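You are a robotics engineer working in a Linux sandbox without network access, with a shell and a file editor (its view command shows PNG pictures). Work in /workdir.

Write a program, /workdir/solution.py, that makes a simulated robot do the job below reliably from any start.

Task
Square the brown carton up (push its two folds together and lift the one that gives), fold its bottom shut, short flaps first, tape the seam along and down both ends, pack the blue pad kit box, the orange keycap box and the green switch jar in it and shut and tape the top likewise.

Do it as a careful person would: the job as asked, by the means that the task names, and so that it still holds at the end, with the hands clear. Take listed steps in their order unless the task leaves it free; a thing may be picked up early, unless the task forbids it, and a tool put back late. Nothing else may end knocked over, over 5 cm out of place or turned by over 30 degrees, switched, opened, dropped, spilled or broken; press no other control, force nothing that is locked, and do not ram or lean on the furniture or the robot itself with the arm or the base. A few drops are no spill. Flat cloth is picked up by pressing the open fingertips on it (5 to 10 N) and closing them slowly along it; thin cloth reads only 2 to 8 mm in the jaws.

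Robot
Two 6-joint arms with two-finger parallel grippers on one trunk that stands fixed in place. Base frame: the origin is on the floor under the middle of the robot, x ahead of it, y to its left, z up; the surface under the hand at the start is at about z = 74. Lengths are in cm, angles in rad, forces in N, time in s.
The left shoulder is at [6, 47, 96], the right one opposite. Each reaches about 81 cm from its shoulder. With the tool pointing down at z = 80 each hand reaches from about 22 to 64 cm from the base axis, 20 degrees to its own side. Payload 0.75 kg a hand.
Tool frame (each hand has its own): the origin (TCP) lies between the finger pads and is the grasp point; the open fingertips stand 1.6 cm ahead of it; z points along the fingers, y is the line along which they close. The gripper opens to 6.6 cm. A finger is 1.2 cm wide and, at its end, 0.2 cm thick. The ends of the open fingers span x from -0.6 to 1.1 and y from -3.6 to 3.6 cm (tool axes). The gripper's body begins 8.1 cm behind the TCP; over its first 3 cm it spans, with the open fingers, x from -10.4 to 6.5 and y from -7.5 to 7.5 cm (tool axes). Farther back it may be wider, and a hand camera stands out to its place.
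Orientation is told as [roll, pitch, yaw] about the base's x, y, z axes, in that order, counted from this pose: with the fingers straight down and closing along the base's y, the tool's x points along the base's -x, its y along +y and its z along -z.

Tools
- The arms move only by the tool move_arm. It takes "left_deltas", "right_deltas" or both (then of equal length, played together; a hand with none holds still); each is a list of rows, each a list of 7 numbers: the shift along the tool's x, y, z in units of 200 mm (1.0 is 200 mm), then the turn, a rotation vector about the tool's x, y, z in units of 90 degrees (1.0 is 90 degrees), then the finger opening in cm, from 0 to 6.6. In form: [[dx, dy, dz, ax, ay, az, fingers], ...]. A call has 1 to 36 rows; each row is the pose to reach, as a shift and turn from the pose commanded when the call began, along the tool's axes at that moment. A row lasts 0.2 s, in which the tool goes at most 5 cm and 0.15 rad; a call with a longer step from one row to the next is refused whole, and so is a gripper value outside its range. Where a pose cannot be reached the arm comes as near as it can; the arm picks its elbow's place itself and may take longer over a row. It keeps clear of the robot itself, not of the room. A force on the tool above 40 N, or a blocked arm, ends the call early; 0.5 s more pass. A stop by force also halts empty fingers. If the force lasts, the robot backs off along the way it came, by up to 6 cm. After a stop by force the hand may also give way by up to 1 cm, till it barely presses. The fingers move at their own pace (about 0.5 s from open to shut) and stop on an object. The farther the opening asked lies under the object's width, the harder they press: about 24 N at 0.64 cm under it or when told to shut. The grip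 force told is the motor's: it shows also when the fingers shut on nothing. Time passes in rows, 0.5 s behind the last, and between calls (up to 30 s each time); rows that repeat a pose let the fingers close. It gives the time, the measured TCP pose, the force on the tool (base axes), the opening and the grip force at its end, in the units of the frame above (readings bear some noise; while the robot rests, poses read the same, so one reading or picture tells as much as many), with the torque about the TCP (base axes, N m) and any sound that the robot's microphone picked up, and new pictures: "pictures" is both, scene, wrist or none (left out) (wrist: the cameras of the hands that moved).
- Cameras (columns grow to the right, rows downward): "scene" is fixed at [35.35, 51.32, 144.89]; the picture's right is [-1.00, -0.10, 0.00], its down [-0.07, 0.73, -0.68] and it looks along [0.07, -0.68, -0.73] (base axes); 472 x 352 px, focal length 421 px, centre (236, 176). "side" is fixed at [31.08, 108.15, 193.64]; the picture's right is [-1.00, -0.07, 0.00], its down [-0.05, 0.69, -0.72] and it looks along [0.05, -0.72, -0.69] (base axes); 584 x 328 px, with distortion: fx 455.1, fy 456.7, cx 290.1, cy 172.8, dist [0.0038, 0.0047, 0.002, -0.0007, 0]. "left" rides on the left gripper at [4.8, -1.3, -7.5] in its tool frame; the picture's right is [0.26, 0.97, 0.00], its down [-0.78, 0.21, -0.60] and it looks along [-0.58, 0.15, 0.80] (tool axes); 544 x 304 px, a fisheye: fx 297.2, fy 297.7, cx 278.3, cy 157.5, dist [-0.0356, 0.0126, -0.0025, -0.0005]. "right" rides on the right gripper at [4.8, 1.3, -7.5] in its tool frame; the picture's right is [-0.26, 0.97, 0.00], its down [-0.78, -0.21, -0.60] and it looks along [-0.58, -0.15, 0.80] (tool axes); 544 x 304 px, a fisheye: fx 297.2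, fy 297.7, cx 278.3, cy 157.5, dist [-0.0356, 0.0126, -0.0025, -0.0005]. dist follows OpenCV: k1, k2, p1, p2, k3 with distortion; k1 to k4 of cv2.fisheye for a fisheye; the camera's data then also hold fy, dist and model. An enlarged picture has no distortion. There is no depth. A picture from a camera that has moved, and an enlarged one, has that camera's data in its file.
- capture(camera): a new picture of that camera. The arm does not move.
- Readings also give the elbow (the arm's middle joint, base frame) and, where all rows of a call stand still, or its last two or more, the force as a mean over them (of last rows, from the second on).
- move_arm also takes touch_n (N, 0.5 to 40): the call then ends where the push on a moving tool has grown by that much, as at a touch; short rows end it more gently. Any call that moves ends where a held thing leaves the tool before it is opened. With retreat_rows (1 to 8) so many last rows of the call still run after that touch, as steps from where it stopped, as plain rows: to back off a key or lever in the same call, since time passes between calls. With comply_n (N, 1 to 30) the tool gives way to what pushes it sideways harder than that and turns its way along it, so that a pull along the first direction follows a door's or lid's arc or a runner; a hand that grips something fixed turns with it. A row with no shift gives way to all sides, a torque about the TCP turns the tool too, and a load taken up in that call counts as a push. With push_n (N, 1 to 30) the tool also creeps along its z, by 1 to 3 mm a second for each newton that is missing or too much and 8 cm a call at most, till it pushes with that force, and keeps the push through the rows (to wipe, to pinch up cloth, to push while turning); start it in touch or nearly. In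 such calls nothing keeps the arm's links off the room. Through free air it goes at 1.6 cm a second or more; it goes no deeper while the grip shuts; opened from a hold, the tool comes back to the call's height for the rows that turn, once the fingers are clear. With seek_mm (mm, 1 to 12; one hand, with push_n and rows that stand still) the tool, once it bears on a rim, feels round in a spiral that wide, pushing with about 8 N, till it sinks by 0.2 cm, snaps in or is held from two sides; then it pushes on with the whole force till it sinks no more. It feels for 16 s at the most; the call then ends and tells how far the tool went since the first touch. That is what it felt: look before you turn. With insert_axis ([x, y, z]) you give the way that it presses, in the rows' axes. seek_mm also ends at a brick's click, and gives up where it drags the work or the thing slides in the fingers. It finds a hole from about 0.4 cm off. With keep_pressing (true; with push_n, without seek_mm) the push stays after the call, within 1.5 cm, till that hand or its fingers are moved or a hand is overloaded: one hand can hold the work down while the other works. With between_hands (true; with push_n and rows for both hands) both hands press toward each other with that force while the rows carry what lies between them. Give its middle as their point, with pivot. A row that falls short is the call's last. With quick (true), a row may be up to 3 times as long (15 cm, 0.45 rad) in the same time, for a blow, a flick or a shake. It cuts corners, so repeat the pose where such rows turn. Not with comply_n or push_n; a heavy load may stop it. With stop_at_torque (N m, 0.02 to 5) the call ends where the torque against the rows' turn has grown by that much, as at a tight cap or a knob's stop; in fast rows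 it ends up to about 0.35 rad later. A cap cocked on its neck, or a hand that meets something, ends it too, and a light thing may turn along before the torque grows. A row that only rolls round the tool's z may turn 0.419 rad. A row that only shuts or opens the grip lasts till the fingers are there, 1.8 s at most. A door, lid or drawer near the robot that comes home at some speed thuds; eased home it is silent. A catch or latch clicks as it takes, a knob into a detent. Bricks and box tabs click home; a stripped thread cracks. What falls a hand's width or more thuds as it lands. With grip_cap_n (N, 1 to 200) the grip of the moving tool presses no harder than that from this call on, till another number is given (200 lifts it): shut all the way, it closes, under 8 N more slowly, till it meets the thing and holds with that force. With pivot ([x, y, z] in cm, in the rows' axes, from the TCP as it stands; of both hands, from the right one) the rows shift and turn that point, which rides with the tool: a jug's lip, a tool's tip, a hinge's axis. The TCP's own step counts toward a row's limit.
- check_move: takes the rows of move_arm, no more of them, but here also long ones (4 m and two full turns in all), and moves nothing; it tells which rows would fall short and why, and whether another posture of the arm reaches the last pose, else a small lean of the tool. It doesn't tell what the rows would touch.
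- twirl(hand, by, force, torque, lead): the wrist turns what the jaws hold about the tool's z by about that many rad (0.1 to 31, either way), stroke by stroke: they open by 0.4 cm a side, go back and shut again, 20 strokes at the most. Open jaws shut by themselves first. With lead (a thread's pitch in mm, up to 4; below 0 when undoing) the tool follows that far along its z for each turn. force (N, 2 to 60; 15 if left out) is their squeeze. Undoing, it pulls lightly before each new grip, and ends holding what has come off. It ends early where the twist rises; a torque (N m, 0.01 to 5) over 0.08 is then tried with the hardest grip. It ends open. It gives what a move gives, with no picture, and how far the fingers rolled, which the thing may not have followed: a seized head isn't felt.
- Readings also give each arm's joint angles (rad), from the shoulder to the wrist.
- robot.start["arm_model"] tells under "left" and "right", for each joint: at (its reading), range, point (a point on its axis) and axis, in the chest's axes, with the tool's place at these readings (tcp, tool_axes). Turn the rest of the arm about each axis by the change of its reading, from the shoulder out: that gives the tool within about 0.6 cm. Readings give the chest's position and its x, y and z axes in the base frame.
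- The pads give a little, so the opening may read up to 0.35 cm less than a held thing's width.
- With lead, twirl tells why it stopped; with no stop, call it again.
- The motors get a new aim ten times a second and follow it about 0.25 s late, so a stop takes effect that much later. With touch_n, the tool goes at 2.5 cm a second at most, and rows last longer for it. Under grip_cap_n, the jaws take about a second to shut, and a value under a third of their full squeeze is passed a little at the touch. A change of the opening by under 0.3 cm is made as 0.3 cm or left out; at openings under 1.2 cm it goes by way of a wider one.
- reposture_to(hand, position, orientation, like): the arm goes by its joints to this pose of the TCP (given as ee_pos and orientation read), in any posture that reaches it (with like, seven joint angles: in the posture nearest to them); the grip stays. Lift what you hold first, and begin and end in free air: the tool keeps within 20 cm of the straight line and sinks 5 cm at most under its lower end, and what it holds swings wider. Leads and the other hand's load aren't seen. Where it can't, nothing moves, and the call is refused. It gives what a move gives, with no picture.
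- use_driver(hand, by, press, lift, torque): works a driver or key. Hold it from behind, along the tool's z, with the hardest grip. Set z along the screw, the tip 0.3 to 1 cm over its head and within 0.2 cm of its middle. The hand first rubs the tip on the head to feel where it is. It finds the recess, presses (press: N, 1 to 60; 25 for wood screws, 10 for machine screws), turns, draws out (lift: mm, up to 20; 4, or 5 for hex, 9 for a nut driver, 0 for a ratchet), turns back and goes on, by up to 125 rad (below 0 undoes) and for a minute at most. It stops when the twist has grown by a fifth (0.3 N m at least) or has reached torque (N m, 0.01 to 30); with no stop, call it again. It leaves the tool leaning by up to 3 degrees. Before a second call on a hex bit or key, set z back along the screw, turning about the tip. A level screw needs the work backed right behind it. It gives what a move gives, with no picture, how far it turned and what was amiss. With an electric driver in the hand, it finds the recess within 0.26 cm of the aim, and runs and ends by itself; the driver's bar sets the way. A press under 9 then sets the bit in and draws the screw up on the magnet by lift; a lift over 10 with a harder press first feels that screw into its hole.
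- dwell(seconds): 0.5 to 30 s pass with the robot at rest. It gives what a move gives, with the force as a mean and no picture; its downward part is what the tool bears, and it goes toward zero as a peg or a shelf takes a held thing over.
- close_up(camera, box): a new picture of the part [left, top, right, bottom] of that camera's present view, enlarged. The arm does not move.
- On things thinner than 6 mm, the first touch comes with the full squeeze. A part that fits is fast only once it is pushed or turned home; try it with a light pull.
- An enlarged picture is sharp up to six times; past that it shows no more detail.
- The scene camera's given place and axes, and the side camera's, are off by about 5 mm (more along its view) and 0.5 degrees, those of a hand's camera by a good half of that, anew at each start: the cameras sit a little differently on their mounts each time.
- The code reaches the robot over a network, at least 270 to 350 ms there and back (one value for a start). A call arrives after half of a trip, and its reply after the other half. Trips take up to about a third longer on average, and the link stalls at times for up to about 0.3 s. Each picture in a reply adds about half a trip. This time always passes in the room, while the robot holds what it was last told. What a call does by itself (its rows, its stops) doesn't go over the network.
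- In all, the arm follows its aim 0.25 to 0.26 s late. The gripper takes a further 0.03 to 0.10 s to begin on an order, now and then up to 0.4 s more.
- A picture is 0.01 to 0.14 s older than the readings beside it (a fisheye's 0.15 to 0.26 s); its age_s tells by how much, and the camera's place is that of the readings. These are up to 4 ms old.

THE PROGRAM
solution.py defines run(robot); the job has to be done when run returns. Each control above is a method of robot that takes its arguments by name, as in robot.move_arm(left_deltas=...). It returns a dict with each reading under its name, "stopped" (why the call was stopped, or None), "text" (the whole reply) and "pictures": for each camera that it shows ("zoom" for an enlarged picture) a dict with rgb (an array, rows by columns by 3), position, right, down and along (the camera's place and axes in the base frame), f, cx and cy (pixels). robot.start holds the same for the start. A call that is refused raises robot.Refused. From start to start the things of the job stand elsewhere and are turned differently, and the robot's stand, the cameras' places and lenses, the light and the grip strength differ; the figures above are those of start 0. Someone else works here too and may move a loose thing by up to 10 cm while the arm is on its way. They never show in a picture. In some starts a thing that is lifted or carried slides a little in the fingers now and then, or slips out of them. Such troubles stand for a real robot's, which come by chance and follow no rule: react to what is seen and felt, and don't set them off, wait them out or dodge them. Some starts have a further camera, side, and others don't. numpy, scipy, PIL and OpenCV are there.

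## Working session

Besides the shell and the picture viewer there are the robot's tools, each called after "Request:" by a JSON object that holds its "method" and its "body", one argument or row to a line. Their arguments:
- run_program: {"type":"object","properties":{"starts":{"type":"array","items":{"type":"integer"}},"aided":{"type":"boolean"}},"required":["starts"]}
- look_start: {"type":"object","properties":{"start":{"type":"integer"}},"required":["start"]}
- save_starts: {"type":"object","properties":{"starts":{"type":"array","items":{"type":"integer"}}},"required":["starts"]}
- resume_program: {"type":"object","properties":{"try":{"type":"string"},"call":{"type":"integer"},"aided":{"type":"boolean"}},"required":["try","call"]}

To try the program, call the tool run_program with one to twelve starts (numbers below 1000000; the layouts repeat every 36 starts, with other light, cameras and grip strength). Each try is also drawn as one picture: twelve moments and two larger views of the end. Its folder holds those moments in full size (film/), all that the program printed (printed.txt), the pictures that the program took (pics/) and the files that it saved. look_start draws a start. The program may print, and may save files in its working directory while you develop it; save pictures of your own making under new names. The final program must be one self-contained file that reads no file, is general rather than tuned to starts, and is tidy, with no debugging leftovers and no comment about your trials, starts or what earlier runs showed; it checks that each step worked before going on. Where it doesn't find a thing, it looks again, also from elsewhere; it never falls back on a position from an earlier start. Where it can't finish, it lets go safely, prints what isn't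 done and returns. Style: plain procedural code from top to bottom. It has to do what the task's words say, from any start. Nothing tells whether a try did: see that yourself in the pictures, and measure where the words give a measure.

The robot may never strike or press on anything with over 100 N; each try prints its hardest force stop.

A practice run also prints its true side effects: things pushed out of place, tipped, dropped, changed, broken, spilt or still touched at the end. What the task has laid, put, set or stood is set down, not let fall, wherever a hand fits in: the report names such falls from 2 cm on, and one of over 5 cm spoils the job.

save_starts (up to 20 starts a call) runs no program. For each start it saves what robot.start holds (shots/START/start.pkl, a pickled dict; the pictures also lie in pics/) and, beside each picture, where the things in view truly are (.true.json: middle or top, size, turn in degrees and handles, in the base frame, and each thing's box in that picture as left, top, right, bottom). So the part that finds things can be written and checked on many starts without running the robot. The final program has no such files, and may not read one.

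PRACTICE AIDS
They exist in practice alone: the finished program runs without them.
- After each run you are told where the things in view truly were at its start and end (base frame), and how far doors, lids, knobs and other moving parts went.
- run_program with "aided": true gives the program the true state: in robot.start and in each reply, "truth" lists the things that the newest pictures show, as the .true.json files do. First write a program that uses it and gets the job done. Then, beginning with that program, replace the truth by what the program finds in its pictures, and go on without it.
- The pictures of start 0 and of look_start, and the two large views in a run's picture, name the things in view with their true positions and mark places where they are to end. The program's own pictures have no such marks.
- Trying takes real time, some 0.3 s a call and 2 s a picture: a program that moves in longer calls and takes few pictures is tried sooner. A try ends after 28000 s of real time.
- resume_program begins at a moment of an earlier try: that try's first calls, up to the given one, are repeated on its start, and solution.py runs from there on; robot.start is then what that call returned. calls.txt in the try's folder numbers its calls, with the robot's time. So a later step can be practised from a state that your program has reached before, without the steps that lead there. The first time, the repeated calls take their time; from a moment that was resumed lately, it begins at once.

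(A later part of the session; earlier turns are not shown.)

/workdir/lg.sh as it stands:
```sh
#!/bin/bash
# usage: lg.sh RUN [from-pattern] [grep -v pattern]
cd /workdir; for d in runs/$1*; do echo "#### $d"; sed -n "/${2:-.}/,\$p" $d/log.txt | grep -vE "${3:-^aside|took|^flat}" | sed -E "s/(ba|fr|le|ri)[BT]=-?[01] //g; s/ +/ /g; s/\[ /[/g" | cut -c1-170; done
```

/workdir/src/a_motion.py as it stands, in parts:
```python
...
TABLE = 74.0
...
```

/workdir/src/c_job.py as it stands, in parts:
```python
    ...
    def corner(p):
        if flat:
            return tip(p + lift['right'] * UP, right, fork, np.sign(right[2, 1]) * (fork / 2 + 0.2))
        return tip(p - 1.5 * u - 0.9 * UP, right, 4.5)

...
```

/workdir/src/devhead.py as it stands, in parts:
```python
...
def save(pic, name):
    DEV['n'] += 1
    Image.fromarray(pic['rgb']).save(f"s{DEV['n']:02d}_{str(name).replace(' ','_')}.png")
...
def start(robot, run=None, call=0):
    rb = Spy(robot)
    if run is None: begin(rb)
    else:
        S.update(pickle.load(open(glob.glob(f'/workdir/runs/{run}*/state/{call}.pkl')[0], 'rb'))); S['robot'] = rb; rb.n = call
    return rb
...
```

View /workdir/runs/042_start14/film.png

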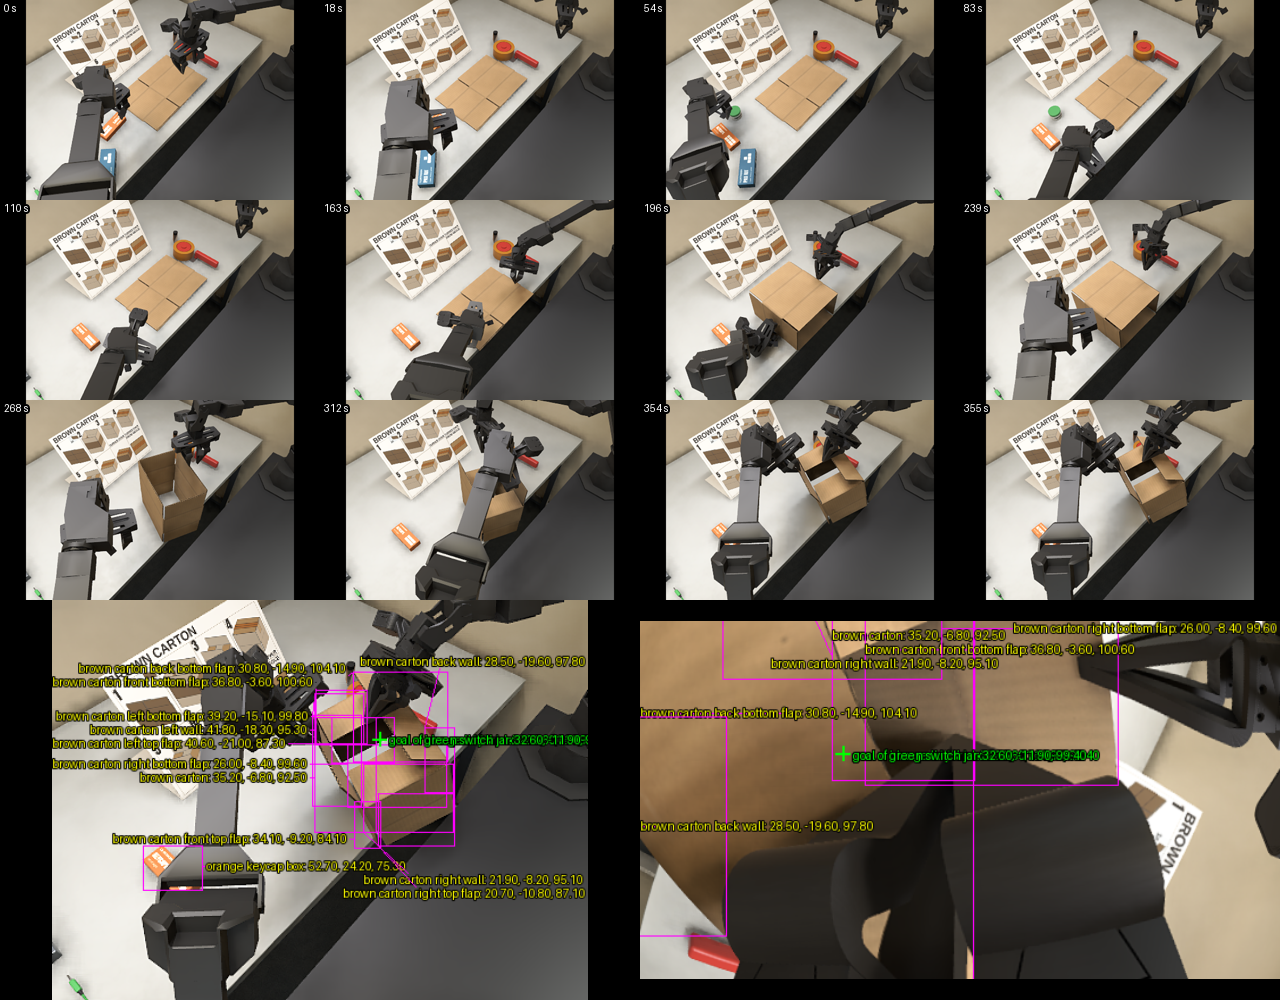

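```bash
cd /workdir && cat rect.py; cat calib.py | head -40; ls shots/14/pics; cat shots/14/pics/*side.json | head -c 900
```

```text
import pickle,sys,glob,numpy as np,cv2
from dev import *
d=sorted(glob.glob('runs/*/'))[-1]
G,out=pickle.load(open(d+'o.pkl','rb'))
R=turn(UP,G['yaw']); k=18
for i,z in ((0,79.2),(2,79.2),(0,74.2)):
    c=out[i]
    u,v=np.meshgrid(np.arange(-16,16.4,1/k),np.arange(9,-9,-1/k))
    P=np.stack([u,v,0*u],-1)@R.T+vec(G['centre'][0],G['centre'][1],z)-c['position']
    w=P@c['along']
    im=cv2.remap(c['rgb'],(c['cx']+c['f']*(P@c['right'])/w).astype('f4'),(c['cy']+c['f']*(P@c['down'])/w).astype('f4'),cv2.INTER_LINEAR)
    for a in range(-15,16,5): im[::3,(a+16)*k]=(0,255,255)
    for a in range(-5,6,5): im[(9-a)*k,::3]=(0,255,255)
    Image.fromarray(im).save(d+f's1{i}_r{z}.png')
import json,pickle,itertools,numpy as np
from scipy.optimize import least_squares
from lib import *
np.set_printoptions(precision=1,suppress=True,linewidth=200)
def project(c,P):
    d=(np.asarray(P,float)-c['position'])@np.column_stack([c['right'],c['down'],c['along']])
    r=np.hypot(d[:,0],d[:,1])+1e-9
    if c.get('model')=='fisheye':
        t=np.arctan2(r,d[:,2]); k=c['dist']; s=t*(1+k[0]*t**2+k[1]*t**4+k[2]*t**6+k[3]*t**8)/r
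    else: s=1/d[:,2]
    return np.column_stack([c['cx']+c['f']*s*d[:,0],c['cy']+c.get('fy',c['f'])*s*d[:,1]])
def corners(t):
    return np.array(t['centre'])+(np.array(list(itertools.product((-.5,.5),repeat=3)))*t['size'])@turn(UP,t['yaw']).T
def shifted(c,x,p,R):
    M=R@Rot.from_rotvec(np.radians(x[:3])).as_matrix()@R.T
    o=dict(c); o['position']=p+M@(c['position']-p)+x[3:]
    for k in('right','down','along'): o[k]=M@c[k]
    return o
def fit(c,things,p,R):
    T=[t for t in things if t['name'] in('blue pad kit box','orange keycap box','green switch jar') and 'box' in t and t['name']!='leaflet']
    def res(x):
        o=shifted(c,x,p,R); r=[]
        for t in T:
            u=project(o,corners(t)); r+=list(np.r_[u.min(0),u.max(0)]-t['box'])
        return np.r_[r,x[3:]/1.0,x[:3]/20]
    s=least_squares(res,np.zeros(6),loss='soft_l1')
    return s.x,np.abs(s.fun[:-6]).mean() if T else 0,len(T),np.abs(res(np.zeros(6))[:-6]).mean() if T else 0
if __name__=='__main__':
  for s in range(0,36):
    d=pickle.load(open(f'shots/{s}/start.pkl','rb')); S['reply']=d; out=[]
    for h in ('left',):
        x,e,n,e0=fit(d['pictures'][h],json.load(open(f'shots/{s}/pics/000_{h}.true.json'))['things'],*pose(h))
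        out+=[h[0],x[:3],x[3:],round(e,1),round(e0,1),n]
    print(s,*out)
000_left.json
000_left.png
000_left.true.json
000_right.json
000_right.png
000_right.true.json
000_scene.json
000_scene.png
000_scene.true.json
000_side.json
000_side.png
000_side.true.json
{"position": [96.04, 2.24, 157.91], "right": [-0.0876, 0.9962, 0.0], "down": [0.7825, 0.0688, -0.6188], "along": [-0.6164, -0.0542, -0.7856], "f": 414.0, "cx": 290.1, "cy": 172.8, "fy": 415.5, "dist": [0.0038, 0.0047, 0.002, -0.0007, 0], "model": "radial", "age_s": 0.125}
```

```bash
cd /workdir && cat > topview.py <<'EOF'
import pickle,sys,numpy as np,cv2
from PIL import Image,ImageDraw
def project(c,P):
    d=(np.asarray(P,float)-c['position'])@np.column_stack([c['right'],c['down'],c['along']])
    r=np.hypot(d[...,0],d[...,1])+1e-9
    if c.get('model')=='fisheye':
        t=np.arctan2(r,d[...,2]); k=c['dist']; s=t*(1+k[0]*t**2+k[1]*t**4+k[2]*t**6+k[3]*t**8)/r
    else: s=np.where(d[...,2]>1,1/np.maximum(d[...,2],1),1e3)
    return np.stack([c['cx']+c['f']*s*d[...,0],c['cy']+c.get('fy',c['f'])*s*d[...,1]],-1)
def top(c,k=2,z=74,xr=(95,5),yr=(80,-80)):
    y,x=np.meshgrid(np.arange(yr[0],yr[1],-1/k),np.arange(xr[0],xr[1],-1/k))
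    u=project(c,np.stack([x,y,0*x+z],-1)).astype('f4')
    return cv2.remap(c['rgb'],u[...,0],u[...,1],cv2.INTER_LINEAR)
if __name__=='__main__':
    ims=[]
    for n in map(int,sys.argv[1:]):
        d=pickle.load(open(f'shots/{n}/start.pkl','rb'))
        im=top(d['pictures']['side']).copy()
        for x in (15,20,25,30): im[(95-x)*2,::4]=(0,255,255)
        for y in (-60,-30,0,30,60): im[::4,(80-y)*2]=(0,255,0)
        im=Image.fromarray(im); ImageDraw.Draw(im).text((2,2),str(n),fill=(255,255,0)); ims.append(np.array(im))
    while len(ims)%4: ims.append(0*ims[0])
    Image.fromarray(np.vstack([np.hstack(ims[i:i+4]) for i in range(0,len(ims),4)])).save('v/m.png')
EOF
python3 topview.py 0 1 2 3 4 5 6 7 8 9 10 11 12 13 14 15 16 17 18 19
```

```text
(no output)
```

View /workdir/v/m.png

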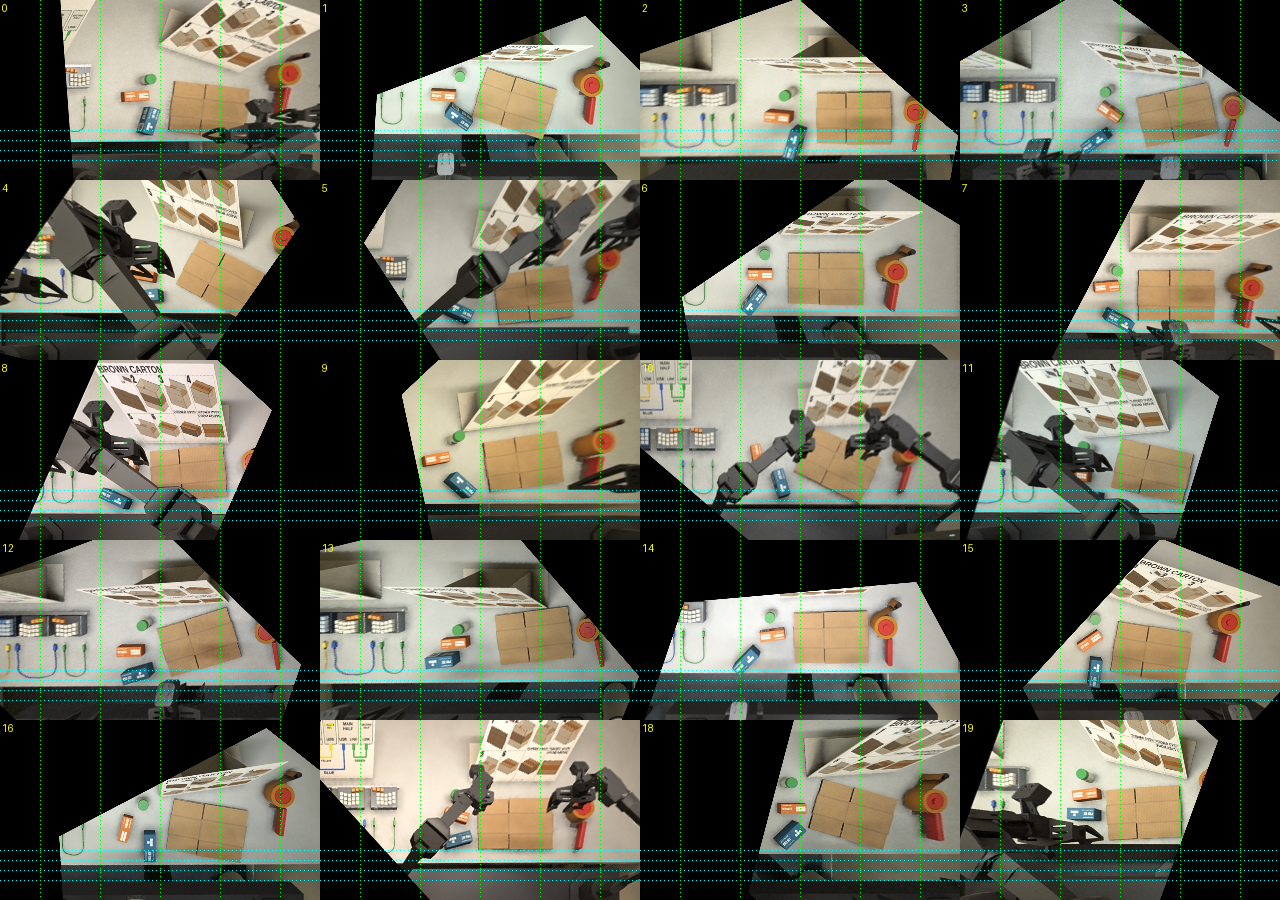

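```bash
cd /workdir
./lg.sh 042_start6 '== dragged' xxx | head -24;  ./lg.sh 042_start29 '== dragged' xxx | head -40; grep -n "" runs/042_start6/calls.txt | sed -n 170,178p | cut -c1-200
```

```text
#### runs/042_start6
== dragged call 155 t=158
lift [0.37, -0.01]
 hover [0.05, 0.01] [0.2, 0.16]
 hover [0.24, 0.01] [0.39, 0.16]
 hover [0.17, 0.02] [0.51, 0.17]
 STOPPED 174 stopped in row 2 (right hand): the force on the tool passed its limit at 41 N (the readings are from after the
 hover [-0.02, 0.07] [0.0, 0.0]
 hover [0.41, 0.17] [0.87, 0.34]
 in l p=[37.4 9.4 76.1] err=[0.6 0.1 0.9] F=[-5. 10. 4.] o=0.0 g=21.3
 in r p=[38. -29.9 76. ] err=[0.9 -0.9 0.3] F=[-5. -9. 8.] o=1.03 g=0.1
 pop l p=[38.1 9.4 76.1] err=[1.3 1.5 0.6] F=[-8. 19. 2.] o=0.0 g=21.3
 pop r p=[38.6 -29.8 77.5] err=[1.4 -2.5 0. ] F=[-5. -16. 2.] o=0.91 g=0.0
pop: t=187 c=[40.6 -9.9 75.4] az=-89 w=[1. 0. -0.] leW=7 
 90 l p=[37.4 9.9 76.4] err=[0.6 -0. 1. ] F=[0. -1. -1.] o=0.0 g=20.6
 90 r p=[37.8 -14.9 90.5] err=[0.7 -0.6 0.5] F=[-5. -6. 2.] o=1.1 g=0.1
90: t=195 c=[39.5 -2.3 82.2] az=-88 w=[1. 0. -0.] leW=91 
 pressed r p=[37.8 -14.5 90.4] err=[0.7 -0.2 1. ] F=[3. 1. 10.] o=1.18 g=1.9
press 0.95 True
 132 r p=[37.5 -4.9 86.7] err=[0.5 0.1 0.9] F=[-4. -5. 5.] o=1.14 g=1.9
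132: t=205 c=[39.2 2.8 80. ] az=-87 w=[1. 0.1 -0. ] leW=131 
squared: t=227 c=[34.4 -6.1 83.6] az=-64 w=[0.9 0.4 -0. ] leW=87 
== squared call 195 t=227
 TEXT 207 right hand out of reach, approached as far as the arm can: row 2 (row 2: the arm would meet the robot's body; short by 1.0 cm and 0.07 rad)
#### runs/042_start29
== dragged call 129 t=124
lift [-0.41, -0.01]
 hover [0.03, 0.0] [0.18, 0.15]
 hover [0.13, -0.02] [0.28, 0.13]
 hover [0.25, -0.01] [0.48, 0.14]
 hover [0.0, 0.02] [0.43, 0.17]
 STOPPED 153 stopped in row 2 (right hand): the force on the tool passed its limit at 40 N (the readings are from after the
 hover [0.05, 0.03] [0.0, 0.0]
 in l p=[37.1 9.6 75. ] err=[0. 0. 0.] F=[-1. 1. 0.] o=0.0 g=14.5
 in r p=[37.8 -30.6 75.8] err=[0. 0. 0.] F=[-2. 0. -0.] o=1.1 g=0.0
 pop l p=[37.6 7.8 76.1] err=[0.7 -0.4 1.4] F=[-5. 5. 3.] o=0.0 g=14.2
 pop r p=[37.9 -26.8 78. ] err=[0.7 0. 0.5] F=[-5. -2. 2.] o=1.1 g=0.1
pop: t=159 c=[39.7 -10.5 74.6] az=-87 w=[1. 0. -0.] leW=2 
 90 l p=[37.4 9.9 75.8] err=[0.5 -0.5 1.3] F=[0. -2. 0.] o=0.0 g=15.1
 90 r p=[37.4 -14.1 90.3] err=[0.2 -0.1 0.3] F=[-5. -6. 1.] o=1.1 g=0.1
90: t=167 c=[39.7 -10.4 74.6] az=-87 w=[1. 0. -0.] leW=2 
 pressed r p=[37.3 -14.1 87.8] err=[0.2 -0.1 0.4] F=[2. 1. 5.] o=1.1 g=0.1
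press 2.95 False
squared: t=185 c=[39.7 -10.4 74.6] az=-87 w=[1. 0. -0.] leW=2 
== squared call 175 t=185
lift [-0.37, 0.0]
 hover [0.11, 0.03] [0.26, 0.18]
 hover [0.02, 0.07] [0.23, 0.22]
 hover [0.01, 0.12] [0.22, 0.29]
 hover [0.02, 0.03] [0.23, 0.27]
 hover [0.03, 0.02] [0.24, 0.26]
 in l p=[36.5 8.7 75. ] err=[0.4 0.4 0.2] F=[-6. 10. 8.] o=0.0 g=15.0
 in r p=[38.7 -31. 75.9] err=[0.6 -1. 0.3] F=[-10. -11. 15.] o=1.43 g=1.2
 pop l p=[37.4 8.2 75. ] err=[1.2 1.4 0.3] F=[-10. 22. 16.] o=0.0 g=14.6
 pop r p=[39.5 -30.8 77.3] err=[1.5 -2.5 -0.2] F=[-2. -16. 0.] o=1.1 g=0.1
pop: t=217 c=[40.4 -11. 75.3] az=-87 w=[1. 0.1 -0. ] leW=7 
 90 l p=[36.7 9.4 74.6] err=[0.6 0.5 -0. ] F=[3. -1. -2.] o=0.0 g=14.2
 90 r p=[38.2 -15.8 90.3] err=[0.8 -0.4 0.4] F=[-4. -6. 3.] o=1.39 g=0.3
90: t=225 c=[39.7 -3.1 82. ] az=-88 w=[1. 0. -0.] leW=90 
 pressed r p=[38. -15.5 90.2] err=[0.7 -0. 0.9] F=[5. 1. 12.] o=1.5 g=2.7
press 0.95 True
 132 r p=[37.2 -6. 86.2] err=[0.3 0.1 0.4] F=[-4. -5. 4.] o=1.43 g=1.5
132: t=236 c=[38.9 1.5 79.8] az=-87 w=[1. 0.1 -0. ] leW=134 
squared: t=258 c=[39. -7.1 83.5] az=-87 w=[1. 0.1 -0. ] leW=87 
170:170 176.8 s move_arm
171:171 178.0 s move_arm
172:172 179.0 s move_arm
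173:173 180.2 s move_arm
174:174 181.7 s move_arm
175:175 183.5 s move_arm
176:176 186.7 s move_arm
177:177 187.0 s capture
178:178 187.4 s capture
```

```bash
cd /workdir && python3 - <<'EOF'
import pickle,numpy as np
from topview import *
E=[]
for n in range(36):
    d=pickle.load(open(f'shots/{n}/start.pkl','rb')); sc=np.zeros(0); out=[]
    for cam in ('side','scene'):
        im=top(d['pictures'][cam],xr=(40,10),yr=(60,-60)).astype(float).min(2)
        ok=(im>0)
        g=(im[:-4]-im[4:])*(ok[:-4]&ok[4:])
        s=np.clip(g,0,60).sum(1)
        s=np.convolve(s,np.ones(3),'same'); out.append((40-(s.argmax()+2)/2,int(s.max()/1000)))
    E.append(max(out,key=lambda o:o[1])[0]); print(n,out,end='; ')
print(); print([int(round((e-3)/5)*5+3) for e in E])
EOF
```

```text
0 [(np.float64(24.5), 25), (np.float64(23.5), 20)]; 1 [(np.float64(28.0), 38), (np.float64(28.0), 19)]; 2 [(np.float64(17.5), 41), (np.float64(18.0), 34)]; 3 [(np.float64(18.5), 37), (np.float64(19.5), 30)]; 4 [(np.float64(28.5), 28), (np.float64(29.0), 20)]; 5 [(np.float64(21.5), 29), (np.float64(18.0), 35)]; 6 [(np.float64(27.5), 40), (np.float64(28.5), 23)]; 7 [(np.float64(18.5), 23), (np.float64(18.5), 29)]; 8 [(np.float64(18.5), 22), (np.float64(18.0), 28)]; 9 [(np.float64(23.5), 31), (np.float64(22.5), 28)]; 10 [(np.float64(23.0), 34), (np.float64(23.5), 26)]; 11 [(np.float64(19.0), 23), (np.float64(21.0), 29)]; 12 [(np.float64(22.5), 38), (np.float64(22.5), 30)]; 13 [(np.float64(24.0), 43), (np.float64(24.0), 20)]; 14 [(np.float64(28.5), 41), (np.float64(29.0), 32)]; 15 [(np.float64(23.5), 33), (np.float64(24.0), 26)]; 16 [(np.float64(23.0), 39), (np.float64(23.5), 27)]; 17 [(np.float64(24.0), 34), (np.float64(24.0), 28)]; 18 [(np.float64(28.0), 27), (np.float64(28.0), 31)]; 19 [(np.float64(33.0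), 21), (np.float64(34.5), 24)]; 20 [(np.float64(19.0), 24), (np.float64(23.5), 32)]; 21 [(np.float64(18.5), 25), (np.float64(19.0), 17)]; 22 [(np.float64(23.0), 36), (np.float64(24.5), 28)]; 23 [(np.float64(26.0), 25), (np.float64(19.5), 28)]; 24 [(np.float64(17.5), 41), (np.float64(18.5), 17)]; 25 [(np.float64(28.0), 22), (np.float64(28.0), 34)]; 26 [(np.float64(18.0), 37), (np.float64(21.0), 26)]; 27 [(np.float64(22.5), 43), (np.float64(22.5), 35)]; 28 [(np.float64(23.5), 26), (np.float64(23.5), 35)]; 29 [(np.float64(18.5), 42), (np.float64(18.0), 17)]; 30 [(np.float64(28.0), 33), (np.float64(27.0), 31)]; 31 [(np.float64(17.0), 41), (np.float64(18.0), 26)]; 32 [(np.float64(19.0), 39), (np.float64(18.0), 20)]; 33 [(np.float64(19.0), 34), (np.float64(22.5), 22)]; 34 [(np.float64(24.0), 27), (np.float64(23.0), 32)]; 35 [(np.float64(23.0), 29), (np.float64(23.5), 27)]; 
[23, 28, 18, 18, 28, 18, 28, 18, 18, 23, 23, 23, 23, 23, 28, 23, 23, 23, 28, 33, 23, 18, 23, 18, 18, 28, 18, 23, 23, 18, 28, 18, 18, 18, 23, 23]
```

```bash
cd /workdir && python3 topview.py 19 20 21 22 23 24 25 26 27 28 29 30 31 32 33 34 && python3 - <<'EOF'
from PIL import Image
a=Image.open('/workdir/v/m.png'); b=Image.open('/workdir/shots/19/pics/000_scene.png'); c=Image.open('/workdir/shots/19/pics/000_side.png')
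m=Image.new('RGB',(1280,a.size[1]+352)); m.paste(a,(0,0)); m.paste(b,(0,a.size[1])); m.paste(c,(480,a.size[1])); m.save('/workdir/v/m.png')
EOF
```

```text
(no output)
```

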